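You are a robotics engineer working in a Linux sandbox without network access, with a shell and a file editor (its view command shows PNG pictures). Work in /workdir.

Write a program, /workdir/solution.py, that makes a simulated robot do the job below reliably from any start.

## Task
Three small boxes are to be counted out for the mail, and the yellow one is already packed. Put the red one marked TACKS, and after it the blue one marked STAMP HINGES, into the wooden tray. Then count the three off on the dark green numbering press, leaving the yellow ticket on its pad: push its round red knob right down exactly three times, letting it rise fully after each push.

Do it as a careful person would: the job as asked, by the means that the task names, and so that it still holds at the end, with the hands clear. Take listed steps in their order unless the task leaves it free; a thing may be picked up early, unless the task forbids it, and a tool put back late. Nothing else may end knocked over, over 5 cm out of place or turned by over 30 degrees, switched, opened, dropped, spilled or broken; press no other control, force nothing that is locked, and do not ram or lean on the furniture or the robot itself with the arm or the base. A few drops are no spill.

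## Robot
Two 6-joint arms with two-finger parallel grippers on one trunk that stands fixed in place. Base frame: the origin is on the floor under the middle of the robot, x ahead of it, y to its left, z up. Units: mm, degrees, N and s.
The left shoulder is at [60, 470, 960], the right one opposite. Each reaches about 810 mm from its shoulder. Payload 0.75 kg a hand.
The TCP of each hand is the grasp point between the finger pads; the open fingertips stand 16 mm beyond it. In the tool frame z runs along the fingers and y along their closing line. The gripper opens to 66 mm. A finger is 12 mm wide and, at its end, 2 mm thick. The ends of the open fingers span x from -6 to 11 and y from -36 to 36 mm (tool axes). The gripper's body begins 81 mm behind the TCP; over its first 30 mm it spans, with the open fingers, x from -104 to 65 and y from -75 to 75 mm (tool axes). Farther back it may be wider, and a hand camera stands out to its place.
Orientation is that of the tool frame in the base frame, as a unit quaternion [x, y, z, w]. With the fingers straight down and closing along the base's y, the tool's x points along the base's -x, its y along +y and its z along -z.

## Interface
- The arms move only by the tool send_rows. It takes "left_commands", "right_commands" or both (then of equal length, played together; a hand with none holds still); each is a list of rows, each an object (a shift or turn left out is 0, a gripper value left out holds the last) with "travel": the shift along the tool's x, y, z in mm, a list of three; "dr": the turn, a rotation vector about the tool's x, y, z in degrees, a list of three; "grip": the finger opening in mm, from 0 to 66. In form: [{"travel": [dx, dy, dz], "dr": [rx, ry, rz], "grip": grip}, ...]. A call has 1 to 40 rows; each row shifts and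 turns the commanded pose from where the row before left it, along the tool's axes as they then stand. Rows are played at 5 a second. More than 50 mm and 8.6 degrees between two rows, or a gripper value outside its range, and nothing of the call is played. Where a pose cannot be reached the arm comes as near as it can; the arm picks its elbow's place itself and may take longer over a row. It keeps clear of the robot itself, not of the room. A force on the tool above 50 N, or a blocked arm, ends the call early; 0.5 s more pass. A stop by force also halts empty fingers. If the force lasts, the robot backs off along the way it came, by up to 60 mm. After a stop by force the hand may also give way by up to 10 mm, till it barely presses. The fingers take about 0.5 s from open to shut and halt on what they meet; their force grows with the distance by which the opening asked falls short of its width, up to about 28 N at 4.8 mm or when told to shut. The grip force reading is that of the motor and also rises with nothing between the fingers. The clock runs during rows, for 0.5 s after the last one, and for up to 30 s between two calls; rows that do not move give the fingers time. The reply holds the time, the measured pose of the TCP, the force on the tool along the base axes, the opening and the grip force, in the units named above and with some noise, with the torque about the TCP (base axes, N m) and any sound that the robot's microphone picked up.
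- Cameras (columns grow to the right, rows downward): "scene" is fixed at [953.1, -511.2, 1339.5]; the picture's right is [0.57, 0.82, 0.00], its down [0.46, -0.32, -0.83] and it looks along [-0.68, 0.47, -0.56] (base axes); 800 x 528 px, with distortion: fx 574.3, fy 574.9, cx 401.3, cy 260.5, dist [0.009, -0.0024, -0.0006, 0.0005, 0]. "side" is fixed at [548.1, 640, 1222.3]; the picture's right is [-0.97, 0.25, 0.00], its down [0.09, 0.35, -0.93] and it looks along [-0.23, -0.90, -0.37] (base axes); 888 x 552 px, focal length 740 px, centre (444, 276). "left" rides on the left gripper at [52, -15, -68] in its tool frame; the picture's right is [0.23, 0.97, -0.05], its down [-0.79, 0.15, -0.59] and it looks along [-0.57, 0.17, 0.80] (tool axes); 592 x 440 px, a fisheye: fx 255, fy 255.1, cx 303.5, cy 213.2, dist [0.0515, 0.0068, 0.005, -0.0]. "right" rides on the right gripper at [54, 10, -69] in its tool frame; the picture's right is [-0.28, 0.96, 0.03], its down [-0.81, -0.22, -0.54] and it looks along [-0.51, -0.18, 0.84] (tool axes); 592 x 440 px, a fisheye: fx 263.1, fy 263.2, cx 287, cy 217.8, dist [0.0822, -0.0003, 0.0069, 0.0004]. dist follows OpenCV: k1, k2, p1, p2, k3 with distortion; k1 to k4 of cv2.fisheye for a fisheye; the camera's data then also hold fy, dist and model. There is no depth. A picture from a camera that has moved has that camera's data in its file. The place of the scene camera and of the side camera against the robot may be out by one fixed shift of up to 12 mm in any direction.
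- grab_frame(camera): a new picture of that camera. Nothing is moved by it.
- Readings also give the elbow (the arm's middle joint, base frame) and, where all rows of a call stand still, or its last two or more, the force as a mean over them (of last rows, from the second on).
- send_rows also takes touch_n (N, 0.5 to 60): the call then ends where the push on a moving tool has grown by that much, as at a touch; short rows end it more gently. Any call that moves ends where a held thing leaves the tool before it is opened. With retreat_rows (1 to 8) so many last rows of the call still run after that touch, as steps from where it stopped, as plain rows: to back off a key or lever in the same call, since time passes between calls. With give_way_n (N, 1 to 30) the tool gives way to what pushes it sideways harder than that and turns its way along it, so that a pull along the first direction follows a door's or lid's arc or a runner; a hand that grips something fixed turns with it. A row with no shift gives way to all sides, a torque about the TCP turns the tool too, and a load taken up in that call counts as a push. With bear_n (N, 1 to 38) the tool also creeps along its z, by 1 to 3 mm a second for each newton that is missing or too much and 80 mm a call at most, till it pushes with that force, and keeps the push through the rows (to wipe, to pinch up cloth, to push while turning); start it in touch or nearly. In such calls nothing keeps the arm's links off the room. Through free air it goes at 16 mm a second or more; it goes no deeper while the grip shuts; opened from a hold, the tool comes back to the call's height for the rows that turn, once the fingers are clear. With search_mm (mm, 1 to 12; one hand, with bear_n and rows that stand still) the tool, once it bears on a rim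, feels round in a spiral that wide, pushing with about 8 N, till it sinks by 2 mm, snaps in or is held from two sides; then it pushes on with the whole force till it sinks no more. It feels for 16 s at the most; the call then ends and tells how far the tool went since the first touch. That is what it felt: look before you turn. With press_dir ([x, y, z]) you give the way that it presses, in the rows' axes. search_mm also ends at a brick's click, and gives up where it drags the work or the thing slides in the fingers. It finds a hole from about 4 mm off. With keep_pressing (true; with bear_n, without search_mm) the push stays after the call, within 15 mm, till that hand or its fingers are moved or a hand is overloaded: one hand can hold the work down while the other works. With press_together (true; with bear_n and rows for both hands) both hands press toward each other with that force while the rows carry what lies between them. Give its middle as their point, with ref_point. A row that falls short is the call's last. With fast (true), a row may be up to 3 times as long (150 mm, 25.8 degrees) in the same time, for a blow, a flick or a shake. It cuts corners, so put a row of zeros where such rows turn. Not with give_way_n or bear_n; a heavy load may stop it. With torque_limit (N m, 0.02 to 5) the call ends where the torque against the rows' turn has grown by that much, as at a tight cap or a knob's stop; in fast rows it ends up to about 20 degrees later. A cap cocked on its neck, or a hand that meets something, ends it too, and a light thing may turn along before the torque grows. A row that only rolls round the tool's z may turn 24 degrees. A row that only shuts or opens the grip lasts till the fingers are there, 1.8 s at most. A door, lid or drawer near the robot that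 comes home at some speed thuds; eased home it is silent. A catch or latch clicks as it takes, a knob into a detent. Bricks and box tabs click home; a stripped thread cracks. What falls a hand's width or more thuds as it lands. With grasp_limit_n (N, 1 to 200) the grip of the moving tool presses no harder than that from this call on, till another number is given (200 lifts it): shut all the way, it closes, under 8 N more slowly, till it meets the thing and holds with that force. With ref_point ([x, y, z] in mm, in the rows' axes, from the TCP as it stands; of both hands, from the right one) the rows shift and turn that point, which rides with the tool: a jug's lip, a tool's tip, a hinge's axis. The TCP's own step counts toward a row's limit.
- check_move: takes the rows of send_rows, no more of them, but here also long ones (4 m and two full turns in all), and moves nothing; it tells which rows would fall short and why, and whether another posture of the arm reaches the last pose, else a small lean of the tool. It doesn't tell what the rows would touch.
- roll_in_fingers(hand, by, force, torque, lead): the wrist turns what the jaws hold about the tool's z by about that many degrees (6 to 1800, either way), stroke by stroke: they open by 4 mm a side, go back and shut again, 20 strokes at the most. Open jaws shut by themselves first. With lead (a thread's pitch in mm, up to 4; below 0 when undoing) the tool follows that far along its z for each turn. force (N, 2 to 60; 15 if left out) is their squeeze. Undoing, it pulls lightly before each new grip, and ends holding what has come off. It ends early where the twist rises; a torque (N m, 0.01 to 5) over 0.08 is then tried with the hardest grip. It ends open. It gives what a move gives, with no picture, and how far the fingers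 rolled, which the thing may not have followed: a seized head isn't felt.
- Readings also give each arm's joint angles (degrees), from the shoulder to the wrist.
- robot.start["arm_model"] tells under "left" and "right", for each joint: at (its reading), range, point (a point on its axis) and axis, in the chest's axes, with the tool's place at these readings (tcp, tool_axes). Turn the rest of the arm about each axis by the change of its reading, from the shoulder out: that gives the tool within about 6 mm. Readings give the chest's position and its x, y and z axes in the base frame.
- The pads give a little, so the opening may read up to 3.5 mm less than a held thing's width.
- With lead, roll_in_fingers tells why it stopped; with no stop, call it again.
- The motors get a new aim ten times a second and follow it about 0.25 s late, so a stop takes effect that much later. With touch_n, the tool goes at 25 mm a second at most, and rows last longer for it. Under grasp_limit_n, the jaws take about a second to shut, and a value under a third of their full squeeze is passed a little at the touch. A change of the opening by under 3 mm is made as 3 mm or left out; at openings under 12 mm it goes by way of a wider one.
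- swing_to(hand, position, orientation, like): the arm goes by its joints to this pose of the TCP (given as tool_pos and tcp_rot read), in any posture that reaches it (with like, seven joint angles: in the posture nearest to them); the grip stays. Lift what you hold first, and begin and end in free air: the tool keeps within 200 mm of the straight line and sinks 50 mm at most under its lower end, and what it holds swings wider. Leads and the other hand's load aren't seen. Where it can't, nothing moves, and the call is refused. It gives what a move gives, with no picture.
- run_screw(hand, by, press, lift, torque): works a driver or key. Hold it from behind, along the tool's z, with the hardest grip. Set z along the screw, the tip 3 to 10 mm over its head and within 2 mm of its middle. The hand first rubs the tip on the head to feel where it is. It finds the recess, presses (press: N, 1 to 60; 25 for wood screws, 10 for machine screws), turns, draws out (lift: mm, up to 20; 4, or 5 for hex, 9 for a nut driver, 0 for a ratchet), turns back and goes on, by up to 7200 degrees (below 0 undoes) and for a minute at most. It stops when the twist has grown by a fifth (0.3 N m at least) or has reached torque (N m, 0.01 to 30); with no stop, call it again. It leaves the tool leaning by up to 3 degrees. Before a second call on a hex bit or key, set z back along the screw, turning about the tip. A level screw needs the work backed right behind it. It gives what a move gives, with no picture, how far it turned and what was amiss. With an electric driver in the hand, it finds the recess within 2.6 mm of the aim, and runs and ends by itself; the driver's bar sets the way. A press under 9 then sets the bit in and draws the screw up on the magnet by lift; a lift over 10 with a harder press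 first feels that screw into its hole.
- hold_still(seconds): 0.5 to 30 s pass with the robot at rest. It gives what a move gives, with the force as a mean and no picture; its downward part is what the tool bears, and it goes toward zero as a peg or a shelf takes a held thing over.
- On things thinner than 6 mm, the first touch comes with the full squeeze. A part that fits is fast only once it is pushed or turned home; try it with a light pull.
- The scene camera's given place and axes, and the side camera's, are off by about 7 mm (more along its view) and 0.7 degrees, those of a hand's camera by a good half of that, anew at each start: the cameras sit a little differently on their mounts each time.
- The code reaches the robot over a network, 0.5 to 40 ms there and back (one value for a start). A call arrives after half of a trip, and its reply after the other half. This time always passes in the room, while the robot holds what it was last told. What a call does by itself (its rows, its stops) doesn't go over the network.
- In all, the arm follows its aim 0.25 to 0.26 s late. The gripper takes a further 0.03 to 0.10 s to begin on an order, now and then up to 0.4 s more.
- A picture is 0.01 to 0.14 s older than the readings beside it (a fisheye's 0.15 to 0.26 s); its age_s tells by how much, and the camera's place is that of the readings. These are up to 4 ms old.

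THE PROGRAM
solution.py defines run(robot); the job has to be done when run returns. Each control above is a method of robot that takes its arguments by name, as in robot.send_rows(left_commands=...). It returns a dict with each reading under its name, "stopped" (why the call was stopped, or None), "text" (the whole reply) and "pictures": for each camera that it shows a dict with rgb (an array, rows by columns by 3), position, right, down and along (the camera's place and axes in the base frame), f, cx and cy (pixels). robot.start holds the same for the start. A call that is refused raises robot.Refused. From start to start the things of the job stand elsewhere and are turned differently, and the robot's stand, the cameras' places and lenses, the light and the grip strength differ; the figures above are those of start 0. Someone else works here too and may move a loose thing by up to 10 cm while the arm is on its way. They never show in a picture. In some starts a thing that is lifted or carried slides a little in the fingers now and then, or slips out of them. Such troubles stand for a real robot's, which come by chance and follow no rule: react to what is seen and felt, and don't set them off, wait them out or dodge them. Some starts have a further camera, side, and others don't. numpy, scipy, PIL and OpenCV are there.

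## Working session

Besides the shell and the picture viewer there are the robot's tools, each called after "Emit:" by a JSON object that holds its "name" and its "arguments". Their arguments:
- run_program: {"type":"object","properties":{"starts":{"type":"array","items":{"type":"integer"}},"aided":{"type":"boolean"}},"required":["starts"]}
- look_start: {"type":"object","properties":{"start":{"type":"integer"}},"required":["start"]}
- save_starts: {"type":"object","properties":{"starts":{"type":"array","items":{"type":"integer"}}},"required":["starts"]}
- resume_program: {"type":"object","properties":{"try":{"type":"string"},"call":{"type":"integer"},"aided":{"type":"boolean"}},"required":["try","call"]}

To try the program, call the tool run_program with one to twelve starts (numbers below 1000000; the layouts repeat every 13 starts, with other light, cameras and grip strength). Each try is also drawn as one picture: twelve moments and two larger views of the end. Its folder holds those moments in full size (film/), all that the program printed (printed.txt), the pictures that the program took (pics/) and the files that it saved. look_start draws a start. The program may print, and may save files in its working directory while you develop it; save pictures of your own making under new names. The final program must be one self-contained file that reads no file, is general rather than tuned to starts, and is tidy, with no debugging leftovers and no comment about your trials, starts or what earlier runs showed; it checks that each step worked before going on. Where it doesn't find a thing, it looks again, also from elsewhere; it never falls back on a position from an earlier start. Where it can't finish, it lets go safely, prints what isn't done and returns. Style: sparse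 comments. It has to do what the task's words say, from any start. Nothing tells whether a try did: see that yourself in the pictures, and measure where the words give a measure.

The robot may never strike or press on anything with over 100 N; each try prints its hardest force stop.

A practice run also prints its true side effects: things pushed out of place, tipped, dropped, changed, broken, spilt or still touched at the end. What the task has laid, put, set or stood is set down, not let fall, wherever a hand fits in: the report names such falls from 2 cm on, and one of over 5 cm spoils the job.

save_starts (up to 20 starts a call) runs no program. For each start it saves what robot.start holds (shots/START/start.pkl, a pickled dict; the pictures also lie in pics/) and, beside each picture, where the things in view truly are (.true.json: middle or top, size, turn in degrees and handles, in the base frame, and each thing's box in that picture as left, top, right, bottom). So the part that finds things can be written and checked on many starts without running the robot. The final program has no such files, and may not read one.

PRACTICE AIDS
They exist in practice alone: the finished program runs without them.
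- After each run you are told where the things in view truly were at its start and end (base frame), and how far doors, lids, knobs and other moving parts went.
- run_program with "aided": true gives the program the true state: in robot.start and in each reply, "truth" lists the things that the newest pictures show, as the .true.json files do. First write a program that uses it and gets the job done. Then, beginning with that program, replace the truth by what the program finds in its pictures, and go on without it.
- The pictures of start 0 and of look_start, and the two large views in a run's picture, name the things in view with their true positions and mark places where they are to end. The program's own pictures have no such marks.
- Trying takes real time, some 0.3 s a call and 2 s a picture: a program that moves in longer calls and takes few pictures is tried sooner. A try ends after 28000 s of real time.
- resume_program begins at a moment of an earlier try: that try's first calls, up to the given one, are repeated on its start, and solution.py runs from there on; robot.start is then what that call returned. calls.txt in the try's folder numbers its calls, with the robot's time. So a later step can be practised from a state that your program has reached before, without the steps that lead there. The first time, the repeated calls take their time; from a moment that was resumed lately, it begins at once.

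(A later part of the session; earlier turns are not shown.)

```bash
cd /workdir && cat src/c_job.py
```

```text
# ---------------------------------------------------------------- planning

PAD = np.array([3.0, 0.0, 6.0])  # middle of the part of the pads that holds a box
PAD_DEPTH = 15.0
GRIP_FORCE = 16.0
RIGHTING_ROLL = 45.0
GRASPS = np.array(list(itertools.product((0.0, 180.0), range(-30, 31, 5), range(-20, 21, 2))))
GRASP_ROTATIONS = np.array([pointing(*grasp) for grasp in GRASPS])


def clearance(points, tray, others, within):
    """Least distance of each set of points from other boxes and from the tray's walls, within them or without."""
    edge = outside(tray.to_local(points), TRAY.size)
    room = -edge - TRAY_WALL if within else edge
    for other in others:
        room = np.minimum(room, outside(other.to_local(points), other.kind.size))
    return room.min(-1)


def slots_in(tray, contents, kind):
    """Places and yaws for a box in the tray, each with a cost for tight room and for lying askew."""
    xs, ys, yaws = np.meshgrid(np.arange(-64, 65, 8.0), np.arange(-96, 97, 8.0), np.arange(0, 360, 15.0))
    spots = tray.to_base(np.c_[xs.ravel(), ys.ravel(), np.full(xs.size, TRAY_FLOOR)])
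    yaws = yaws.ravel() + tray.yaw
    room = clearance(spots[:, None] + handled_footprint(kind) @ turn("z", -yaws[:, None]), tray, contents, True)
    cost = crowding(room) + 0.5 * abs(np.sin(2 * np.radians(yaws - tray.yaw)))
    if not np.any(room > 3):
        raise Setback("no room is left in the tray")
    return spots[room > 3], yaws[room > 3], cost[room > 3]


def finger_footprint(kind):
    return footprint([24, kind.size[1] + 20, 0])


def handled_footprint(kind):
    return np.r_[footprint(kind.size), finger_footprint(kind)]


def crowding(room):
    return (np.maximum(34 - room, 0) / 7) ** 2


def slot_strain(arm, spots, yaws, pitch, roll=0.0):
    return arm.strain(spots + 85 * UP, turn("z", yaws[:, None]) @ pointing(0, pitch, roll))


def choose_slot(arm, tray, contents, kind, pitch, roll, leave_room):
    """With `leave_room`, a place stays free that the next box reaches without passing over this one."""
    spots, yaws, cost = slots_in(tray, contents, kind)
    total = cost + slot_strain(arm, spots, yaws, pitch, roll)
    shortlist = np.argsort(total)[:900:3]
    if leave_room:
        inward = -0.02 * np.sign(arm.shoulder[1]) * spots[:, 1]
        later = cost + inward + np.min([slot_strain(arm, spots, yaws, p) + (p / 15) ** 2 for p in (0, 10, 20, 30)], 0)
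        others = np.argsort(later)[:1500]
        points = spots[others, None] + handled_footprint(kind) @ turn("z", -yaws[others, None])
        for i in shortlist:
            room = outside(Thing(kind, spots[i], yaws[i]).to_local(points), kind.size).min(1)
            total[i] += (later[others] + crowding(room)).min() - inward[i]
    best = shortlist[total[shortlist].argmin()]
    return spots[best], yaws[best]


def grasp_pose(box, rot):
    depth = box.kind.size[2] / 2 - 5 if box.kind.stance in LEANING else PAD_DEPTH
    return box.top - depth * UP - rot @ PAD


def grasp_strains(arm, box):
    """The cost of each of GRASPS at a box."""
    rots = turn("z", box.yaw) @ GRASP_ROTATIONS
    return arm.strain(grasp_pose(box, rots) + 60 * UP, rots) + (GRASPS[:, 1] / 15) ** 2 + (GRASPS[:, 2] / 4) ** 2


def choose_grasp(arm, box, tray, contents):
    """Yaw, pitch and roll of a grasp that is in reach both at the box and in the tray."""
    spots, yaws, cost = slots_in(tray, contents, box.kind)
    placing = {pitch: (cost + slot_strain(arm, spots, yaws, pitch)).min() for pitch in set(GRASPS[:, 1])}
    return GRASPS[np.argmin(grasp_strains(arm, box) + [placing[pitch] for pitch in GRASPS[:, 1]])] + [box.yaw, 0, 0]


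def room_around(box, local, tray, others):
    return clearance(box.to_base(local), tray, others, outside(tray.to_local(box.pos), TRAY.size) < -TRAY_WALL / 2)


def plan_pull(arm, box, tray, others):
    """Start and stroke of shut fingertips that hook a far box nearer."""
    size, axes = box.kind.size, turn("z", box.yaw)
    radial = unit((box.pos - arm.shoulder) * [1, 1, 0]) @ axes
    back = np.sign(radial) * (abs(radial) == abs(radial).max())
    pull = -unit(back + radial)
    way = 30
    while way < 60 and room_around(box, footprint(size) + (way + 10) * pull, tray, others) > 20:
        way += 10
    start = back * size / 2 + radial * 21 / (radial @ back) + (size[2] - 11) * UP
    return box.to_base(start), axes @ pull * (way + 10)


def plan_shove(box, tray, others):
    """Start and stroke of shut fingertips that push one corner of a box, so that it veers into the open."""
    length, width, height = box.kind.size

    def start(end, side):
        return np.array([end * (length / 2 + 15), side * 0.27 * width, min(0.6 * height, 30)])

    def room(corner):
        end, side = corner
        after = replace(box, pos=box.to_base([-40 * end, -12 * side, 0]), yaw=box.yaw + 22 * end * side)
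        points = box.to_local(after.to_base(handled_footprint(box.kind)))
        return (min(room_around(box, start(end, side)[None], tray, others), 8)
                + room_around(box, points, tray, others))

    end, side = max(itertools.product((1, -1), repeat=2), key=room)
    if room((end, side)) < -15:
        raise Setback("there is no room to push it clear")
    return box.to_base(start(end, side)), turn("z", box.yaw) @ [-55 * end, 0, 0]


def knob_path(knob, depth):
    """Where the knob's top is once it has sunk by `depth`; above it the path runs on as a slope."""
    advance = np.sqrt(LEVER @ LEVER - (LEVER[1] - np.clip(depth, 0, 21)) ** 2) - LEVER[0] + 0.4 * min(depth, 0)
    return knob.to_base([-advance, 0, -depth])


class Stroke:
    """One push of the knob with shut fingers, which start above it on its path.

    The press stands loose, so the fingertips follow the lever's arc, and the command is
    set off sideways by as much as the soft arm gives under the push."""

    def __init__(self, arm, knob):
        self.arm = arm
        self.knob = replace(knob, pos=knob.pos + 3 * UP)  # the flat fingertips meet its slanting top early
        self.felt = False
        give = arm.compliance() @ turn("z", knob.yaw) @ [-0.12, 0, -1]
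        self.drift = give / -give[2] + UP
        self.free_offset = arm.aim - arm.tip
        self.deepest = -np.inf
        self.bottomed = False

    @property
    def depth(self):
        return self.knob.pos[2] - self.arm.tip[2]

    @property
    def stray(self):
        return knob_path(self.knob, self.depth) - self.arm.tip

    @property
    def squeeze(self):
        return (self.arm.tip + self.free_offset - self.arm.aim)[2]

    def step(self, down, last_travel):
        """Lowers the command by `down`; returns how far the fingertips sank."""
        arm, before = self.arm, self.depth
        travel = np.clip(last_travel / down, 0, 1) * down
        if down > 0 and before < -10:
            self.free_offset = arm.aim - arm.tip
        aim = knob_path(self.knob, before + travel) + self.free_offset
        if before >= -10:
            easing = unit(arm.force * [1, 1, 0]) * np.clip((np.linalg.norm(arm.force) - 38) / 2, 0, 3)
            aim += max(self.squeeze + down - travel, 0) * self.drift + easing + 0.7 * np.clip(self.stray, -8, 8)
        if down < 0:
            aim += turn("z", self.knob.yaw) @ [4.0, 0, 0]  # the joints' friction turns round
        arm.move(np.r_[aim[:2], arm.aim[2] - down], step=8)
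        if arm.thrust > TOUCH_FORCE:
            self.deepest = max(self.deepest, self.depth)
        return self.depth - before

    def push(self):
        """Goes down until the lever is at its stop: it has sunk its way and more push moves it no farther."""
        arm, travel, moving_thrust = self.arm, 5.0, 0.0
        for _ in range(60):
            down = 3.0 if np.linalg.norm(arm.force) > 40 else 5.0
            travel = self.step(down, down if self.depth < -10 else travel)
            stalled = travel < 0.1 * down
            if not stalled:
                if self.depth < -10:
                    arm.sinking_forces.append(arm.force[2])
                moving_thrust = max(moving_thrust, arm.thrust)
            if not self.felt and arm.thrust > TOUCH_FORCE and travel < 0.3 * down and abs(self.depth) < 9:
                self.knob, self.felt, self.deepest = replace(self.knob, pos=arm.tip), True, 0.0
            if self.depth > 32 or (self.depth > -10 and flat(self.stray) > 20):
                raise Setback("the fingers came off the knob")
            at_limit = np.linalg.norm(arm.force) > 43
            near_limit = at_limit or (np.linalg.norm(arm.force) > 35 and self.depth > 18)
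            firm = arm.thrust > moving_thrust + TOUCH_FORCE * (1 if near_limit else 2)
            if stalled and ((firm and self.depth > (14 if self.felt else 10)) or (at_limit and self.depth > 17)):
                self.bottomed = True
                return
            if stalled and firm and at_limit:
                break
        raise Setback("the knob does not go down")

    def release(self):
        travel = 0.0
        for _ in range(25):
            if self.depth < -4:
                return
            travel = self.step(-10.0, travel)


# ---------------------------------------------------------------- the job

class Job:
    def __init__(self, robot):
        self.rig = Rig(robot)
        self.desk = USUAL_DESK
        self.views = [self.rig.view(name, picture) for name, picture in robot.start["pictures"].items()]
        self.tray = None
        self.tray_marks = {}
        self.contents = {}
        self.upset = set()  # boxes that may no longer lie label up
        self.blocked_at = None  # where the fingers last failed to get round a box
        self.packed = []
        self.pushes = 0

    def other(self, arm):
        return next(a for a in self.rig.arms.values() if a is not arm)

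    def nearest_arm(self, *points):
        arm = min(self.rig.arms.values(), key=lambda a: max(flat(p - a.shoulder) for p in points))
        self.park(self.other(arm))
        return arm

    def park(self, arm):
        pos = np.array([arm.shoulder[0] + 240, 0.85 * arm.shoulder[1], self.desk + 330])
        rot = pointing(bearing(pos - arm.shoulder))
        if arm.flipped:
            arm.rise_to(self.desk + 220)
            arm.unflip(pos, rot)
        elif np.linalg.norm(arm.aim - pos) > 30:
            arm.travel(pos, rot, self.desk + 260)

    def look_from_above(self, arm, target, distance):
        pos, rot = arm.viewpoint(target, distance)
        arm.travel(pos, rot, min(pos[2], self.desk + 200))
        return self.rig.look(arm.side)

    def survey(self, search, what):
        """Roughly finds a thing in all cameras, looking again from other places if need be."""
        stations = [None, None, (450, -300), (450, 250), (480, -30), (620, -330), (620, 250)]
        for station in stations:
            if station is not None:
                target = np.r_[station, self.desk]
                self.views = [self.look_from_above(self.nearest_arm(target), target, 400)]
                self.views += [self.rig.look(name) for name in self.rig.fixed]
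            elif not self.views:
                self.views = [self.rig.look(name) for name in self.rig.fixed + list(self.rig.arms)]
            found = consensus([thing for view in self.views for thing in search(view)])
            if found:
                return found
            self.views = []
        raise Setback(f"{what} is not to be seen")

    def find_boxes(self, view, name, near=None, radius=0.0):
        """Label up as a rule; lying in other ways too where that finds nothing good."""
        found = []
        for kinds, credit, enough in zip(BOXES[name], (1.0, 0.95, 0.86), (0.9, 0.84, 0.0)):
            for kind in kinds:
                level = self.desk + TRAY.size[2] * (kind.stance == "perched")
                found += [replace(t, score=credit * t.score) for t in candidates(view, kind, level, near, radius)]
            if name not in self.upset or best_of(found, enough):
                break
        return found

    def find_knobs(self, view, near=None, radius=0.0):
        """Knobs that stand over one end of a ticket, which also tells the lever's direction."""
        found = []
        for ticket in candidates(view, TICKET, self.desk + TICKET_HEIGHT, near, radius)[:2]:
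            for end in (1, -1) if ticket.score > 0.45 else ():
                spot = ticket.to_base([end * KNOB_BEHIND_TICKET, 0, KNOB_HEIGHT - TICKET_HEIGHT])
                spot = view.tilted(spot, ticket.tilt)
                yaw = ticket.yaw + 90 * (1 - end)
                found += [replace(knob, score=0.7 * knob.score + 0.3 * ticket.score)
                          for knob in candidates(view, KNOB, spot[2], spot, 30, [yaw])[:1]]
        return found

    # ------------------------------------------------------------ the tray

    def move_tray_record(self, tray):
        spin = wrap(tray.yaw - self.tray.yaw, 180)
        tray = replace(tray, yaw=self.tray.yaw + spin)
        self.contents = {name: replace(t, pos=tray.to_base(self.tray.to_local(t.pos)), yaw=t.yaw + spin)
                         for name, t in self.contents.items()}
        self.tray = tray

    def inspect_tray(self, arm):
        """Measures the tray and what lies in it with the hand's camera; what is hidden stays on record."""
        for attempt in range(5):
            view = self.look_from_above(arm, self.tray.pos, 350 + 15 * attempt)
            tray = best_of(candidates(view, TRAY, self.desk, self.tray.pos, 140), 0.55)
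            if tray is None:
                self.views = []
                self.move_tray_record(self.survey(lambda v: candidates(v, TRAY, self.desk), "the tray"))
                continue
            centred = flat(tray.pos - self.tray.pos) < 50
            self.move_tray_record(tray)
            if centred:
                break
        else:
            raise Setback("the tray cannot be made out")
        view = view.levelled(tray.tilt)
        found = {name: self.find_boxes(view, name, tray.pos, 140) for name in BOXES}
        found["yellow"] = candidates(view, YELLOW_BOX, tray.pos[2] + TRAY_FLOOR, tray.pos, 140, height_doubt=2.0)
        for name, things in found.items():
            box = best_of([t for t in things if outside(tray.to_local(t.pos), TRAY.size) < 0],
                          0.4 if name == "yellow" else 0.65)
            if box:
                self.contents[name] = box
        self.tray_marks = {name: best_of(candidates(self.rig.look(name), TRAY, self.desk, tray.pos, 60), 0.55)
                           for name in self.rig.fixed}

    def follow_tray(self):
        """Tells by the fixed cameras whether the tray has been moved, and if so moves its record along."""
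        for name, mark in self.tray_marks.items():
            if mark is None:
                continue
            view = self.rig.look(name)
            stayed = refine(view, mark, 0.1)
            now = best_of([stayed] + candidates(view, TRAY, mark.pos[2], mark.pos, 130, height_doubt=0.1), 0.55)
            if now is None:
< truncated lines 326-336 >
... self.contents.items() if key != name]

    def lies_in_tray(self, name):
        """Whether the box is inside the walls and rests on no other box."""
        box = self.contents.get(name)
        return (box is not None and overhang(box, self.tray) < 2
                and all(gap_between(box, other) > 0 for other in self.contents_but(name)))

    def lies_flat_in_tray(self, name):
        return self.lies_in_tray(name) and self.contents[name].kind.stance == "flat"

    # ------------------------------------------------------------ the boxes

    def hover_over(self, arm, name, box):
        """Brings the hand over the box and confirms it there; returns it with the grasp for it."""
        for _ in range(4):
            grasp = choose_grasp(arm, box, self.tray, self.contents_but(name))
            arm.travel(*arm.within_reach(box.top, pointing(*grasp), 125), box.top[2] + 120)
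            seen = best_of(self.find_boxes(self.rig.look(arm.side), name, box.pos, 140), 0.7)
            if seen is None:
                raise Setback("it is not where it was seen")
            if flat(seen.pos - box.pos) < 40 and abs(wrap(seen.yaw - box.yaw, 180)) < 20:
                return seen, grasp
            box = seen
        raise Setback("it keeps changing its place")

    def neighbours(self, name, box):
        """The other boxes that stand as high as this one."""
        loose = [best_of(self.find_boxes(box.view, key, box.pos, 110), 0.7)
                 for key in BOXES if key != name and key not in self.contents]
        return [t for t in loose + self.contents_but(name) if t and t.top[2] > box.top[2] - 22]

    def sight_box(self, arm, name, box):
        view, yaws = self.rig.look(arm.side), box.yaw + np.arange(-12, 13, 6.0)
        seen = best_of(candidates(view, box.kind, box.pos[2], box.pos, 30, yaws, 15.0), 0.65)
        if seen is None and name in self.upset:
            seen = best_of(self.find_boxes(view, name, box.pos, 30), 0.7)
        if seen is None or flat(seen.pos - box.pos) > 25 or abs(wrap(seen.yaw - box.yaw, 180)) > 25:
            raise Setback("it is no longer under the hand")
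        return seen

    def label_direction(self, arm, box):
        """The way the label faces; a tipped box is looked at from both sides."""
        if box.kind.stance != "tipped":
            return UP
        hover, rot, shares = arm.aim, arm.aim_rot, {1: 0.04, -1: 0.04}
        for side in shares:
            arm.move(*arm.within_reach(hover + turn("z", box.yaw) @ [0, 85 * side, 0], rot))
            seen = best_of(candidates(self.rig.look(arm.side), box.kind, box.pos[2], box.pos, 30, [box.yaw]), 0.5)
            if seen and side * seen.to_local(seen.view.pos)[1] > 50:
                colours = face_colours(seen, box.kind.size * [0, side / 2, 0.5], 1)
                if len(colours) > 300:
                    shares[side] = lettered_share(colours, box.kind)
        arm.move(hover, rot)
        return turn("z", box.yaw) @ [0, max(shares, key=shares.get), 0]

    def nudge(self, arm, start, stroke):
        """Brings the shut fingertips down at `start` beside a box and draws them lightly along."""
        rot = arm.fingertip_pose(start + 30 * UP)
        target = start - rot @ FINGERTIP
        arm.grip(0)
        arm.move(target + 55 * UP, rot, step=20)
        arm.settle(target, (4, 4, np.inf), tries=2)
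        arm.sink_to(target[2] + 35)
        arm.feel_down_to(target)
        begin, length = arm.tip, flat(stroke)
        if begin[2] > start[2] + 8:
            length = min(length, 25)  # if they rest on its top, a longer drag would tip it
        for _ in range(int(length / 6) + 7):
            if (arm.tip - begin) @ unit(stroke) > length - 3 or arm.tip[2] > begin[2] + 8:
                break
            lift = arm.thrust - 4 if arm.thrust > 4 else max(arm.thrust - 4, begin[2] - arm.tip[2])
            tip = arm.aim + arm.aim_rot @ FINGERTIP + 6 * unit(stroke) + UP * np.clip(lift, -4, 6)
            rot = arm.fingertip_pose(arm.tip + 30 * UP)
            arm.move(tip - rot @ FINGERTIP, rot)
        self.let_go(arm)

    def line_up(self, arm, name, box, grasp):
        """Centres the open fingers just above the box, by the hand's own camera."""
        yaw, pitch, roll = grasp
        for attempt in range(6):
            yaw += wrap(box.yaw - yaw, 180)
            rot = pointing(yaw, pitch, roll)
            target = grasp_pose(box, rot) + UP * (46 + 0.6 * abs(roll))
            miss = rot.T @ ((target - arm.pos) * [1, 1, 0])
            skew = wrap(bearing(rot[:, 1]) - bearing(arm.rot[:, 1]))
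            if attempt and abs(miss[0]) < 6 and abs(miss[1]) < 1 + attempt and abs(skew) < 2 + attempt:
                return box
            if attempt == 0:
                arm.move(target, rot, step=25)
            elif abs(skew) > 1.5:
                arm.move(arm.aim, turn("z", skew) @ arm.aim_rot)
            arm.settle(target, (2, 2, 20))
            box = self.sight_box(arm, name, box)
        raise Setback("the fingers do not line up with it")

    def straddle(self, arm, box):
        """Lowers the open fingers round the box; tells whether they got deep enough."""
        arm.sink_to(min(arm.pos[2] - 6, grasp_pose(box, arm.rot)[2] + 45))
        arm.feel_down_to(grasp_pose(box, arm.rot))
        if arm.thrust > TOUCH_FORCE:
            arm.ease_off()
        return arm.pos[2] < grasp_pose(box, arm.rot)[2] + PAD_DEPTH

    def take(self, arm, box):
        arm.grip(0, grasp_limit_n=GRIP_FORCE)
        if abs(arm.width - box.kind.size[1] + 1) > 6:
            raise Setback("the fingers did not close on it")
        arm.load = (box.to_base(box.kind.points * [1.1, 1.1, 1]) - arm.pos) @ arm.rot

    def set_down(self, arm, name, box, pitch, label):
        """Carries the gripped box low over the rim and lets go once the tray's floor bears it.

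        A tipped box is stood on one edge, past its balance, so that it settles label up."""
        unturn = turn("z", 90 - bearing(arm.rot[:, 1]))
        hold, plot = unturn @ (arm.pos - box.pos) * [1, 0, 1], box.kind
        side = round((unturn @ label)[1])
        roll = side * RIGHTING_ROLL
        if side:
            length, width, height = box.kind.size
            plot = replace(plot, points=cuboid(length, width + height, height))
            hold = turn("x", roll) @ (hold + [0, side * width / 2, 0]) + [0, side * (height - width) / 2, 0]
        self.contents.pop(name, None)
        tallest = max([TRAY.size[2]] + [t.kind.size[2] + TRAY_FLOOR for t in self.contents.values()])
        blocked = []
        for _ in range(6):
            arm.rise_to(max(self.desk + tallest, box.pos[2]) + hold[2] + 20, step=15)
            self.follow_tray()
            spot, yaw = choose_slot(arm, self.tray, self.contents_but(name) + blocked, plot, pitch, roll,
                                    len(self.packed) + 1 < len(BOXES) and not side)
            target = np.r_[spot[:2], self.desk + TRAY_FLOOR] + turn("z", yaw) @ hold
            arm.move(np.r_[target[:2], arm.aim[2]], pointing(yaw, pitch, roll), step=22)
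            if not arm.holding:
                raise Setback("it slipped out")
            if self.follow_tray():
                continue
            height = arm.lower_until_touch(target[2])
            if not arm.holding:
                raise Setback("it slipped out")
            if height < 28:  # it may have slid down in the fingers; a rim or a box is higher still
                if side:
                    arm.ease_off()
                    arm.grip(arm.width + 12)
                    arm.move(arm.aim - 45 * arm.rot[:, 2], step=8)
                self.let_go(arm)
                return
            blocked.append(Thing(replace(plot, points=cuboid(1, 1, 1)), spot, yaw))
        raise Setback("it does not come down on the tray's floor")

    def let_go(self, arm):
        """Takes the push off the hand, opens it where it may hold something, and lifts it clear."""
        arm.ease_off()
        if arm.width > 25:
            arm.grip(OPEN)
        arm.load = None
        arm.rise_to(max(self.desk + 95, min(arm.pos[2] + 40, self.desk + 140)), step=18)
        if arm.width < OPEN - 3:
            arm.grip(OPEN)

    def recover(self, arm):
        """Sets down whatever is still held, opens the fingers and lifts the hand."""
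        for attempt in range(3):
            try:
                if arm.holding and attempt == 0:
                    arm.lower_until_touch(self.desk + 25)
                self.let_go(arm)
                if arm.flipped:
                    self.park(arm)
                return
            except Setback as setback:
                print(f"while letting go: {setback}")

    def try_packing(self, arm, name, box):
        """One go at a box: it is moved into the tray, or else nudged to where the fingers can take it."""
        box, grasp = self.hover_over(arm, name, box)
        hemmed_in = self.blocked_at is not None and flat(box.pos - self.blocked_at) < 20
        self.blocked_at = None
        if flat(box.pos - arm.shoulder) > arm.span and grasp_strains(arm, box).min() > 45:
            self.upset.add(name)
            self.nudge(arm, *plan_pull(arm, box, self.tray, self.neighbours(name, box)))
            raise Setback("it had to be drawn nearer")
        if hemmed_in or box.kind.stance == "canted":
            self.nudge(arm, *plan_shove(box, self.tray, self.neighbours(name, box)))
            raise Setback("it had to be pushed clear")
        label = self.label_direction(arm, box)
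        box = self.line_up(arm, name, box, grasp)
        if name not in self.upset:
            self.desk = box.pos[2]
        self.upset.add(name)
        if not self.straddle(arm, box):
            self.blocked_at = box.pos
            raise Setback("a finger met something on the way down")
        self.take(arm, box)
        self.set_down(arm, name, box, grasp[1], label if box.kind.stance == "tipped" else UP)
        self.inspect_tray(arm)
        if not self.lies_flat_in_tray(name):
            raise Setback("it does not lie flat in the tray")

    def pack(self, name):
        unseen, self.blocked_at = 0, None
        for attempt in range(12):
            arm = None
            try:
                if self.tray is None:
                    self.tray = self.survey(lambda v: candidates(v, TRAY, self.desk), "the tray")
                box = self.survey(lambda v: self.find_boxes(v, name), "it")
                arm = self.nearest_arm(box.pos, (box.pos + 3 * self.tray.pos) / 4)
                self.views = []
                if name in self.upset or not self.tray_marks:
                    self.contents.pop(name, None)
                    self.inspect_tray(arm)
                if attempt > 7 and self.lies_in_tray(name):
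                    print(f"{name} box: it is left in the tray as it lies")
                elif self.blocked_at is None or not self.lies_flat_in_tray(name):
                    self.try_packing(arm, name, box)
                self.packed.append(name)
                return True
            except Setback as setback:
                print(f"{name} box: {setback}")
            if attempt:
                self.upset.add(name)
            if arm is not None:
                self.recover(arm)
            elif (unseen := unseen + 1) > 2:
                break
        return False

    # ------------------------------------------------------------ the press

    def approach_knob(self, arm, knob):
        """Confirms the press from above and brings the shut fingers over its knob."""
        for _ in range(3):
            middle = knob.to_base([-25, 0, -80])
            seen = best_of(self.find_knobs(self.look_from_above(arm, middle, 270), middle, 140), 0.6)
            if seen is None:
                raise Setback("the press is not where it was seen")
            steady, knob = flat(seen.pos - knob.pos) < 50, seen
            if steady:
                break
        rot = arm.fingertip_pose(knob_path(knob, -40))
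        arm.grip(0)
        arm.move(knob_path(knob, -70) - rot @ FINGERTIP, rot)
        return self.sight_knob(arm, knob)

    def sight_knob(self, arm, knob):
        found = candidates(self.rig.look(arm.side), KNOB, knob.pos[2], knob.pos, 35, [knob.yaw], 15.0)
        seen = best_of(found, 0.55)
        if seen is None:
            raise Setback("the knob is no longer under the hand")
        return seen

    def aim_at_knob(self, arm, knob):
        """Brings the fingertips to the head of the knob's path."""
        for _ in range(4):
            arm.move(knob_path(knob, -40) - arm.rot @ FINGERTIP, step=15)
            seen = self.sight_knob(arm, knob)
            if flat(seen.pos - knob.pos) < 8:
                return seen
            knob = seen
        raise Setback("the fingers do not line up with the knob")

    def push_knob(self, arm, knob):
        stroke = Stroke(arm, knob)
        try:
            stroke.push()
        finally:
            # A push that was cut short at full depth has counted on the press all the same.
            self.pushes += int(stroke.bottomed or stroke.deepest > 15)
        print(f"push {self.pushes}: at its stop {stroke.depth:.0f} mm down")
        stroke.release()
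        arm.rise_to(arm.pos[2] + stroke.depth + 35)
        for _ in range(4):
            risen = self.sight_knob(arm, knob)
            if risen.pos[2] > knob.pos[2] - 7:
                return risen
            self.rig.wait(2)
        raise Setback("the knob has not risen")

    def count_off(self, times):
        for _ in range(7):
            arm = None
            try:
                knob = self.survey(self.find_knobs, "the press")
                arm = self.nearest_arm(knob.pos)
                knob = self.approach_knob(arm, knob)
                while self.pushes < times:
                    knob = self.push_knob(arm, self.aim_at_knob(arm, knob))
            except Setback as setback:
                print(f"press: {setback}")
                self.views = []
            if arm is not None:
                self.clear_press(arm)
            if self.pushes >= times:
                return

    def clear_press(self, arm):
        try:
            arm.rise_to(self.desk + KNOB_HEIGHT + 60)
            arm.grip(OPEN)
        except Setback as setback:
            print(f"while leaving the press: {setback}")

    def withdraw(self):
        for arm in self.rig.arms.values():
            try:
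                self.park(arm)
            except Setback as setback:
                print(f"while withdrawing: {setback}")


def run(robot):
    job = Job(robot)
    if all(job.pack(name) for name in BOXES):
        job.count_off(3)
    job.withdraw()
    undone = [f"the {name} box is not in the tray" for name in BOXES if name not in job.packed]
    if job.pushes < 3:
        undone.append(f"the knob was pushed {job.pushes} of 3 times")
    print("Not done: " + "; ".join(undone) if undone else "Done: both boxes packed and the knob pushed three times.")
```

```bash
cd /workdir && cat src/b_arm.py && cat src/z_debug.py && cat build.sh && cat dev/sm.py
```

```text
# ---------------------------------------------------------------- arms

SAG = 4.0
TOUCH_FORCE = 6.0
TRUNK_CLEARANCE = 275.0


class Setback(Exception):
    """A step did not work out; it may be tried again."""


def pointing(yaw, pitch=0.0, roll=0.0):
    """Fingers down and closing across `yaw`; pitch leans them toward it, roll to its left."""
    return turn("z", yaw) @ turn("x", roll) @ turn("y", 180 - pitch)


class Arm:
    def __init__(self, rig, side):
        self.rig, self.side = rig, side
        model = rig.robot.start["arm_model"][side]
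        joints = np.array(model["point"])
        self.shoulder = joints[1] + rig.readings["chest position"]
        self.hand_length = np.linalg.norm(joints[5] - model["tcp"])
        self.span = np.linalg.norm(joints[3] - joints[1]) + np.linalg.norm(joints[5] - joints[3])
        self.aim, self.aim_rot = self.pos, self.rot
        self.mount, self.mount_quality = np.zeros(3), 0.5
        self.load = None
        self.sinking_forces = [5.0]

    @property
    def pos(self):
        return np.array(self.rig.readings[self.side + "_tool_pos"])

    @property
    def rot(self):
        return Rotation.from_quat(self.rig.readings[self.side + "_tcp_rot"]).as_matrix()

    @property
    def width(self):
        return self.rig.readings[self.side + "_grip_width"]

    @property
    def force(self):
        return np.array(self.rig.readings[self.side + "_force"])

    @property
    def joints(self):
        return self.rig.readings[self.side + "_joint angles"]

    @property
    def flipped(self):
        return self.joints[5] < 0 or abs(self.joints[4]) > 135

    @property
    def elbow(self):
        return np.array(self.rig.readings[self.side + "_elbow"])

    @property
    def wrist(self):
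        return self.pos - self.hand_length * self.rot[:, 2]

    @property
    def tip(self):
        return self.pos + self.rot @ FINGERTIP

    @property
    def thrust(self):
        """How hard the tool bears down, beyond the friction that it reads when it sinks freely."""
        return self.force[2] - np.median(self.sinking_forces[-5:])

    @property
    def holding(self):
        return self.load is not None and self.width > 25

    def spare_reach(self, pos, rot):
        return self.span - np.linalg.norm(pos - self.hand_length * rot[..., 2] - self.shoulder, axis=-1)

    def wrist_bend(self, pos, rot):
        """Degrees by which the fingers dip below the line of the forearm."""
        wrist = pos - self.hand_length * rot[..., 2] - self.shoulder
        distance = np.linalg.norm(wrist, axis=-1)
        forearm = np.arccos(-wrist[..., 2] / distance) - np.arccos(np.minimum(distance / self.span, 1))
        return np.degrees(forearm - np.arctan2((unit(wrist * [1, 1, 0]) * rot[..., 2]).sum(-1), -rot[..., 2, 2]))

    def strain(self, pos, rot):
        """Cost of poses near a limit: arm stretched, wrist straight, hand at the trunk, wrist rolled far."""
        offset, spare = pos - self.shoulder, self.spare_reach(pos, rot)
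        twist = abs(wrap(np.degrees(np.arctan2(-rot[..., 1, 0], -rot[..., 0, 0])
                                    - np.arctan2(offset[..., 1], offset[..., 0]))))
        return ((np.maximum(90 - spare, 0) / 30) ** 2 + (np.maximum(42 - spare, 0) / 5) ** 2
                + np.maximum(20 - self.wrist_bend(pos, rot), 0) ** 2
                + (np.maximum(TRUNK_CLEARANCE - (pos - 100 * rot[..., 2])[..., 0], 0) / 10) ** 2
                + (twist / 90) ** 2 + (np.maximum(twist - 130, 0) / 5) ** 2)

    def compliance(self):
        """The fingertips' give in mm per N, from the joints' springs (N m per radian)."""
        across = unit(np.cross(UP, self.wrist - self.shoulder))
        springs = ((UP, self.shoulder, 150), (across, self.shoulder, 230), (across, self.elbow, 300),
                   (unit(self.wrist - self.elbow), self.wrist, 150), (across, self.wrist, 150))
        sweeps = [np.cross(axis, self.tip - point) / np.sqrt(1000 * k) for axis, point, k in springs]
        return sum(np.outer(s, s) for s in sweeps)

    def hulls(self):
        """Convex point sets that cover the fingers and their load, and those that cover the rest."""
        near = list(finger_hulls(self.width)) + ([] if self.load is None else [self.load])
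        body = np.r_[cuboid(170, 150, 40) + [-20, 0, -121], cuboid(80, 80, 0) - UP * self.hand_length]
        link = cuboid(60, 60, 60) - 30 * UP
        far = [body @ self.rot.T + self.pos, np.r_[link + self.wrist, link + self.elbow],
               np.r_[link + self.elbow, link + self.shoulder]]
        return [points @ self.rot.T + self.pos for points in near], far

    def lean_and_yaw(self, pos, rot):
        axis = np.cross(-UP, rot[:, 2])
        lean = unit(axis) * np.degrees(np.arctan2(np.linalg.norm(axis), -rot[2, 2]))
        upright = Rotation.from_rotvec(-lean, degrees=True).apply(-rot[:, 0])
        radial = bearing(pos - self.shoulder)
        return np.r_[lean[:2], radial + wrap(bearing(upright) - radial)]

    def move(self, pos, rot=None, step=35.0):
        """Commands a straight line, `step` mm a row, rolling the wrist the way that has no stop."""
        rot = self.aim_rot if rot is None else rot
        start, end = self.lean_and_yaw(self.aim, self.aim_rot), self.lean_and_yaw(pos, rot)
        count = int(max(np.linalg.norm(pos - self.aim) / step, np.linalg.norm(end - start) / 7)) + 1
        frames = [Rotation.from_rotvec([x, y, 0], degrees=True) * Rotation.from_matrix(pointing(yaw))
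                  for x, y, yaw in np.linspace(start, end, count + 1)]
        rows = [{"travel": a.inv().apply((pos - self.aim) / count).tolist(),
                 "dr": (a.inv() * b).as_rotvec(degrees=True).tolist()} for a, b in zip(frames, frames[1:])]
        self.aim, self.aim_rot = np.array(pos, float), rot
        for first in range(0, count, 40):
            self.send(rows[first:first + 40])

    def send(self, rows, **options):
        try:
            reply = self.rig.robot.send_rows(**{self.side + "_commands": rows}, **options)
        except self.rig.robot.Refused as refusal:
            self.rebase()
            raise Setback(f"a move was refused: {refusal}") from refusal
        self.rig.readings = reply
        if reply["stopped"] or "out of reach" in reply["text"]:
            self.rebase()
        if reply["stopped"]:
            self.rig.wait(1.0)
            raise Setback(reply["stopped"])

    def rebase(self):
        """Works out the command anew after a move was cut short; the joints' springs keep their load."""
        self.aim, self.aim_rot = self.pos + UP * (SAG - self.compliance()[2, 2] * self.force[2]), self.rot

    def grip(self, width, **options):
        self.send([{"grip": float(width)}, {"grip": float(width)}], **options)

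    def settle(self, pos, slack, tries=4):
        """Moves the command on until the soft joints have brought the tool to `pos`."""
        for _ in range(tries):
            miss = pos - self.pos
            if np.all(abs(miss) < slack):
                return
            self.move(self.aim + np.clip(miss * (abs(miss) > np.divide(slack, 3)), -15, 15), step=10)

    def ease_off(self):
        if self.thrust > 2:
            self.move(self.aim + UP * self.thrust * self.compliance()[2, 2])

    def rise_to(self, z, step=30.0):
        if self.pos[2] < z:
            self.move(np.r_[self.aim[:2], max(z + 12, self.aim[2])], step=step)
        for _ in range(2):
            if self.pos[2] < z - 3:
                self.move(self.aim + UP * min(z - self.pos[2], 20), step=step)

    def sink_to(self, z):
        """Comes down through free air, and notes the friction that shows in the force meanwhile."""
        for _ in range(8):
            self.move(self.aim - UP * np.clip(self.pos[2] - z, 6, 25), step=13)
            if self.pos[2] < z + 3:
                self.sinking_forces.append(self.force[2])
                return
        raise Setback("the hand does not come down")

    def travel(self, pos, rot, clear):
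        """Goes to a pose with the level part of the way at the height `clear` or above."""
        if self.pos[2] < clear - 25:
            self.move(*self.within_reach(np.r_[self.aim[:2], clear], self.aim_rot))
        if pos[2] < clear - 25:
            self.move(*self.within_reach(np.r_[pos[:2], clear], rot))
        self.move(pos, rot)

    def unflip(self, pos, rot):
        """Swings to a pose by the joints, into the usual posture of the wrist."""
        like = [*self.joints[:4], 0.0, 90.0, 0.0]
        try:
            self.rig.readings = self.rig.robot.swing_to(hand=self.side, position=pos.tolist(), like=like,
                                                        orientation=Rotation.from_matrix(rot).as_quat().tolist())
        except self.rig.robot.Refused as refusal:
            raise Setback(f"a swing was refused: {refusal}") from refusal
        self.aim, self.aim_rot = pos, rot
        if self.rig.readings["stopped"]:
            self.rebase()

    def within_reach(self, point, rot, back=0.0):
        """A pose `back` mm short of the point, the fingers leaning away from the shoulder as the reach asks."""
        axis = unit(np.cross(point - self.shoulder, UP))
        for lean in range(0, 46, 3):
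            leaning = Rotation.from_rotvec(axis * lean, degrees=True).as_matrix() @ rot
            pos = point - back * leaning[:, 2]
            if self.spare_reach(pos, leaning) > 45 or self.wrist_bend(pos, leaning) < 22:
                break
        return pos, leaning

    def viewpoint(self, target, distance):
        """A pose from which the hand's camera has the target clear of the fingers."""
        seen = np.array([52 - 0.25 * distance, 0, distance - 68])
        radial = bearing(target - self.shoulder)
        poses = [(target - pointing(radial, lean) @ seen, pointing(radial, lean), lean) for lean in range(0, 46, 3)]
        return min(poses, key=lambda p: self.strain(p[0], p[1]) + (p[2] / 15) ** 2)[:2]

    def fingertip_pose(self, point):
        """An orientation in which shut fingers reach the point without stretching the arm."""
        options = [pointing(bearing(point - self.shoulder), lean) for lean in range(0, 49)]
        return min(options, key=lambda rot: self.strain(point, rot) + 35 * (1 + rot[2, 2]))

    def feel_down_to(self, target):
        """Sinks in short steps to the target, or until something bears the tool."""
        for _ in range(12):
            miss = target - self.pos
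            if miss[2] > -2.5 or self.thrust > TOUCH_FORCE:
                return
            self.move(self.aim + np.r_[0.7 * miss[:2], max(miss[2], -11)], step=10)

    def lower_until_touch(self, expected):
        """Sinks until something bears the tool; returns how far above `expected` that was."""
        for _ in range(40):
            if self.thrust > TOUCH_FORCE:
                return self.pos[2] - expected
            height = self.pos[2] - expected
            if height < -25:
                break
            self.move(self.aim - UP * (10.0 if height > 14 else 4.0), step=6)
            if height > 40 and self.pos[2] - expected < height - 8:
                self.sinking_forces.append(self.force[2])
        raise Setback("nothing was felt underneath")


class Rig:
    """The robot's arms and cameras."""

    def __init__(self, robot):
        self.robot = robot
        self.readings = robot.start
        self.arms = {side: Arm(self, side) for side in ("left", "right")}
        self.fixed = [name for name in ("scene", "side") if name in robot.start["pictures"]]

    def wait(self, seconds):
        self.readings = self.robot.hold_still(seconds=seconds)

    def look(self, camera):
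        if camera in self.arms:
            self.wait(0.5)  # pictures are older than the readings
        return self.view(camera, self.robot.grab_frame(camera=camera)["pictures"][camera])

    def view(self, camera, picture):
        view = View(picture)
        arm = self.arms.get(camera)
        if arm is None:
            hulls = [hull for a in self.arms.values() for group in a.hulls() for hull in group]
        else:
            if arm.mount_quality < 0.93 and arm.width > OPEN - 3:
                shift, quality = mount_shift(view, -np.sqrt(view.rgb[..., 0]), arm.pos, arm.rot, arm.width)
                if quality > arm.mount_quality:
                    arm.mount, arm.mount_quality = shift, quality
            view.pos = view.pos + arm.rot @ arm.mount
            view.pivot, view.tilt_doubt = arm.pos, 3.0
            hulls = arm.hulls()[0]
        for hull in hulls:
            view.hide_behind(hull)
        return view


# ---- development wrapper
import pickle as _pk, time as _tm, traceback as _tb, builtins as _bi
_LOG=[]; _TXT=[]
np.set_printoptions(precision=1,suppress=True,linewidth=200)
def _say(*a): _TXT.append(' '.join(str(x) for x in a))
def print(*a): _say('PRINT',*a); _bi.print(*a)
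def _f(x):
    if isinstance(x,Thing): return f'<{x.pos} yaw {x.yaw:.1f} s {x.score:.2f} tilt {x.tilt} h {x.kind.size[2]:.0f}{x.kind.stance[0]}{"L" if x.kind.lettered else ""} pic {getattr(x.view,"n",None)}>'
    if isinstance(x,(tuple,list)): return '('+','.join(_f(y) for y in x)+')'
    if isinstance(x,(float,np.floating)): return f'{x:.1f}'
    return str(x)
def _trace(cls,name,extra=None):
    fn=getattr(cls,name) if cls else globals()[name]
    def w(*a,**k):
        r=fn(*a,**k); _say('#',name,_f(r),extra(*a) if extra else ''); return r
    setattr(cls,name,w) if cls else globals().__setitem__(name,w)
for _n in 'survey hover_over sight_box take follow_tray sight_knob'.split(): _trace(Job,_n)
_trace(Job,'inspect_tray',lambda j,*a:_f(j.tray)+str({k:_f(v) for k,v in j.contents.items()})+str({k:_f(v) for k,v in j.tray_marks.items()}))
_trace(Arm,'lower_until_touch');_trace(None,'choose_slot');_trace(None,'mount_shift')
_trace(Stroke,'step',lambda s,*a:f'depth {s.depth:.1f} sq {s.squeeze:.1f} stray {-s.stray[:2]} F {s.arm.force}')
_trace(Stroke,'push',lambda s,*a:f'depth {s.depth:.1f} sq {s.squeeze:.1f} F {np.linalg.norm(s.arm.force):.0f} seen {s.k0} felt {s.knob.pos if s.felt else None} load {s.arm.thrust:.0f} free 0')
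_si=Stroke.__init__
def _i(s,a,k): _si(s,a,k); s.k0=s.knob.pos
Stroke.__init__=_i
_trace(None,'plan_pull');_trace(None,'plan_shove');_trace(Job,'straddle');_trace(Job,'nudge');_trace(Job,'label_direction')
_view=Rig.view
def _v(self,camera,picture):
    v=_view(self,camera,picture); v.n=len(_LOG); a=self.arms.get(camera)
    p=dict(picture); p['rgb']=cv2.imencode('.png',p['rgb'])[1]
    _LOG.append(dict(cam=camera,pic=p,pos=v.pos,pivot=v.pivot,doubt=v.tilt_doubt,blockers=v.blockers,truth=self.robot.truth,load=a.load if a else None,read={k:x for k,x in self.readings.items() if k!='pictures'}))
    _say('pic',v.n,camera,[(b['centre'],b['yaw'],b['tilt']) for b in self.robot.truth or [] if b['name']=='supply box'][:2] if a and a.side=='right' else ''); return v
Rig.view=_v
_send=Arm.send
def _s(self,rows,**k):
    try: _send(self,rows,**k)
    finally:
        r=self.rig.readings
        ex={k:v for k,v in r.items() if not k.startswith(('left_','right_','chest')) and 'joints allow' not in k and k not in('stops so far','text','time_s','truth','pictures') and v}
        kn=[(t['now'],t['pivot']) for t in r.get('truth',[]) if 'knob' in t['name']] if self.side=='left' else ''
        _say('  mv',self.side[0],r['time_s'],len(rows),self.pos,'err',self.pos-self.aim,'F',self.force,'res',self.pos-self.aim-self.compliance()@self.force,'g',self.width,'spare %.0f'%(self.span-np.linalg.norm(self.wrist-self.shoulder)),kn,ex or '')
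Arm.send=_s
class _Proxy:
    def __init__(s,r): s._r=r; s.truth=r.start.get('truth'); s.start=r.start; s.Refused=r.Refused
    def __getattr__(s,n):
        def f(**k):
            r=getattr(s._r,n)(**k); s.truth=r.get('truth'); return r
        return f
_run=run
def run(robot):
    t=_tm.process_time()
    try: _run(_Proxy(robot))
    except Exception: _say(_tb.format_exc()); raise
    finally:
        _say('cpu',_tm.process_time()-t)
        open('trace.txt','w').write('\n'.join(_TXT)+'\n'); _pk.dump(_LOG,open('log.pkl','wb'))
#!/bin/bash
cd /workdir; cat src/a_vision.py src/b_arm.py src/c_job.py > dev/sol.py
if [ "$1" = final ]; then cp dev/sol.py solution.py; else cat dev/sol.py src/z_debug.py $2 > solution.py; fi
python3 -c "import solution"; rm -rf __pycache__
import sys,re,glob,numpy as np
np.set_printoptions(precision=0,suppress=True)
def vec(s): return np.array([float(x) for x in re.findall(r'-?\d+\.?\d*(?:e-?\d+)?',s)])
def moves(d):
    for l in open(d+'/trace.txt'):
        m=re.match(r'  mv (\w) (\S+) (\d+) \[(.*?)\] err \[(.*?)\] F \[(.*?)\] res \[(.*?)\] g (\S+) spare (\S+) (.*)',l)
        if m:
            k=re.search(r'\[\((.*?)\)\]',m[10])
            yield dict(side=m[1],t=float(m[2]),n=int(m[3]),pos=vec(m[4]),err=vec(m[5]),F=vec(m[6]),res=vec(m[7]),g=float(m[8]),spare=float(m[9]),knob=vec(k[1]) if k else None)
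        else: yield l.rstrip()
if __name__=='__main__':
  for d in sorted(sum([glob.glob(f'/workdir/runs/{a}*') for a in sys.argv[1:]],[])):
    L=list(moves(d)); M=[m for m in L if isinstance(m,dict)]
    R=np.array([m['res'] for m in M if m['side']=='r']); 
    out=[d.split('/')[-1],'res',np.median(R,0),R.std(0),'touch',[l.split()[2] for l in L if isinstance(l,str) and 'lower_until' in l],L[-1][:7]]
    print(*out)
    last=None;P=[]
    for l in L:
        if isinstance(l,dict): last=l
        elif l.startswith('# push'):
            m=re.search(r'depth (\S+) sq (\S+) F (\S+) seen \[(.*?)\] felt (None|\[.*?\]) load (\S+) free (\S+)',l)
            P.append(f"d{m[1]} F{m[3]} L{m[6]} felt{'--' if m[5]=='None' else vec(m[5])-vec(m[4])} k{'' if last['knob'] is None else (last['knob'][0],)}{'' if last['knob'] is None else last['knob'][1:3]}".replace('np.float64',''))
    ks=[m['knob'][0] for m in M if m['knob'] is not None]; n=0;up=True
    for k in ks:
        if up and k>3: n+=1;up=False
        if k<.3: up=True
    print('   ',n if ks else '',' | '.join(P))
```

```bash
cd /workdir && ls runs/020_start1011 && sed -n 105,166p runs/020_start1011/calls.txt
```

```text
calls.txt
film
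film.png
pics
printed.txt
solution.py
105 101.7 s hold_still
106 101.7 s grab_frame
107 103.1 s send_rows
108 104.0 s send_rows
109 105.1 s hold_still
110 105.1 s grab_frame
111 106.0 s send_rows
112 107.0 s hold_still
113 107.1 s grab_frame
114 107.8 s send_rows
115 108.5 s send_rows
116 109.3 s send_rows
117 110.0 s send_rows
118 110.7 s send_rows
119 111.5 s send_rows
120 112.2 s send_rows
121 112.9 s send_rows
122 113.7 s send_rows
123 114.4 s send_rows
124 115.1 s send_rows
125 115.8 s send_rows
126 116.6 s send_rows
127 117.3 s send_rows
128 118.0 s send_rows
129 118.8 s send_rows
130 119.5 s send_rows
131 120.2 s send_rows
132 120.9 s send_rows
133 121.7 s send_rows
134 122.4 s send_rows
135 123.1 s send_rows
136 123.8 s send_rows
137 124.6 s send_rows
138 126.1 s hold_still
139 127.2 s send_rows
140 128.0 s send_rows
141 129.3 s send_rows
142 129.3 s grab_frame
143 129.3 s grab_frame
144 130.4 s hold_still
145 130.4 s grab_frame
146 131.4 s hold_still
147 131.4 s grab_frame
148 133.6 s send_rows
149 134.6 s hold_still
150 134.7 s grab_frame
151 136.0 s send_rows
152 137.0 s send_rows
153 138.0 s hold_still
154 138.0 s grab_frame
155 139.2 s send_rows
156 140.2 s hold_still
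157 140.2 s grab_frame
158 140.9 s send_rows
159 141.7 s send_rows
160 142.4 s send_rows
161 143.2 s send_rows
162 144.0 s send_rows
163 144.7 s send_rows
164 145.4 s send_rows
165 146.2 s send_rows
166 146.9 s send_rows
```

```bash
cd /workdir && ./build.sh && wc -l solution.py
```

```text
1413 solution.py
```

Emit:
{"name": "run_program", "arguments": {"starts": [1011,1013], "aided": true}}

```text
start 1011: the program ran to its end; ended at 201 s after 229 calls; force stops 0; side effects: none; picture: runs/021_start1011/film.png
truly, at the start (base frame, mm): supply box middle [352.0, -236.0, 753.0], turned 171.0 degrees; outgoing mail tray top [442.0, -56.0, 740.0], turned 175.0 degrees; supply box middle [567.0, -338.0, 753.0], turned 80.0 degrees; numbering press knob middle [472.0, 209.0, 811.0], turned to -0.0 degrees (shut 0.0, open 18.0); outgoing mail tray middle [442.0, -56.0, 753.0], turned 175.0 degrees; supply box middle [496.0, 35.0, 757.0], turned 175.0 degrees; lot ticket middle [455.0, 184.0, 748.0], turned -126.0 degrees; numbering press middle [474.0, 212.0, 779.0], turned -36.0 degrees
truly, at the end (base frame, mm): supply box middle [434.0, -102.0, 757.0], turned -172.0 degrees; outgoing mail tray top [442.0, -56.0, 740.0], turned 175.0 degrees; supply box middle [415.0, -5.0, 757.0], turned 84.0 degrees; numbering press knob middle [472.0, 209.0, 811.0], turned to -0.0 degrees (shut 0.0, open 18.0); numbering press middle [474.0, 212.0, 779.0], turned -36.0 degrees; bookplate card middle [540.0, 480.0, 736.0], turned -79.0 degrees; lot ticket middle [455.0, 185.0, 748.0], turned -126.0 degrees; small parcel middle [637.0, 341.0, 766.0], turned -38.0 degrees
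truly, parts that move: numbering press knob turns from 0 (shut) to 18 (open) degrees: -0 at the start, -0 to 16.8 on the way, -0 at the end; desk right top drawer slides from 0 (shut) to 360 (open) mm: 0 at the start, 0 to 0 on the way, 0 at the end; desk right second drawer slides from 0 (shut) to 360 (open) mm: 0 at the start, 0 to 0 on the way, 0 at the end; postal scale tare key slides from 0 (shut) to 3 (open) mm: -0 at the start, -0 to -0 on the way, -0 at the end
red box: it is no longer under the hand
push 1: at its stop 22 mm down
push 2: at its stop 21 mm down
push 3: at its stop 22 mm down
Done: both boxes packed and the knob pushed three times.

start 1013: the program ran to its end; ended at 170 s after 192 calls; force stops 0; side effects: none; picture: runs/021_start1013/film.png
truly, at the start (base frame, mm): supply box middle [472.0, -324.0, 755.0], turned -98.0 degrees; outgoing mail tray top [495.0, -101.0, 741.0], turned -179.0 degrees; supply box middle [649.0, -304.0, 755.0], turned 68.0 degrees; numbering press knob middle [495.0, 126.0, 812.0], turned to -0.0 degrees (shut 0.0, open 18.0); lot ticket middle [466.0, 125.0, 750.0], turned -178.0 degrees; supply box middle [538.0, -5.0, 759.0], turned -179.0 degrees; numbering press middle [499.0, 126.0, 780.0], turned -88.0 degrees; outgoing mail tray middle [495.0, -101.0, 755.0], turned -179.0 degrees; receipt card middle [666.0, 8.0, 738.0], turned -79.0 degrees
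truly, at the end (base frame, mm): supply box middle [485.0, -93.0, 759.0], turned -134.0 degrees; outgoing mail tray top [498.0, -101.0, 741.0], turned -178.0 degrees; supply box middle [551.0, -169.0, 759.0], turned 16.0 degrees; numbering press knob middle [496.0, 126.0, 812.0], turned to -0.0 degrees (shut 0.0, open 18.0); bookplate card middle [612.0, 399.0, 738.0], turned -83.0 degrees; lot ticket middle [466.0, 124.0, 750.0], turned -178.0 degrees
truly, parts that move: numbering press knob turns from 0 (shut) to 18 (open) degrees: -0 at the start, -0 to 16.8 on the way, -0 at the end; desk right top drawer slides from 0 (shut) to 360 (open) mm: 0 at the start, 0 to 0 on the way, 0 at the end; postal scale tare key slides from 0 (shut) to 3 (open) mm: -0 at the start, -0 to -0 on the way, -0 at the end; desk right second drawer slides from 0 (shut) to 360 (open) mm: 36.8 at the start, 36.8 to 36.8 on the way, 36.8 at the end; postage printer print key slides from 0 (shut) to 3 (open) mm: -0 at the start, -0 to -0 on the way, -0 at the end
push 1: at its stop 19 mm down
push 2: at its stop 19 mm down
push 3: at its stop 18 mm down
Done: both boxes packed and the knob pushed three times.
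```

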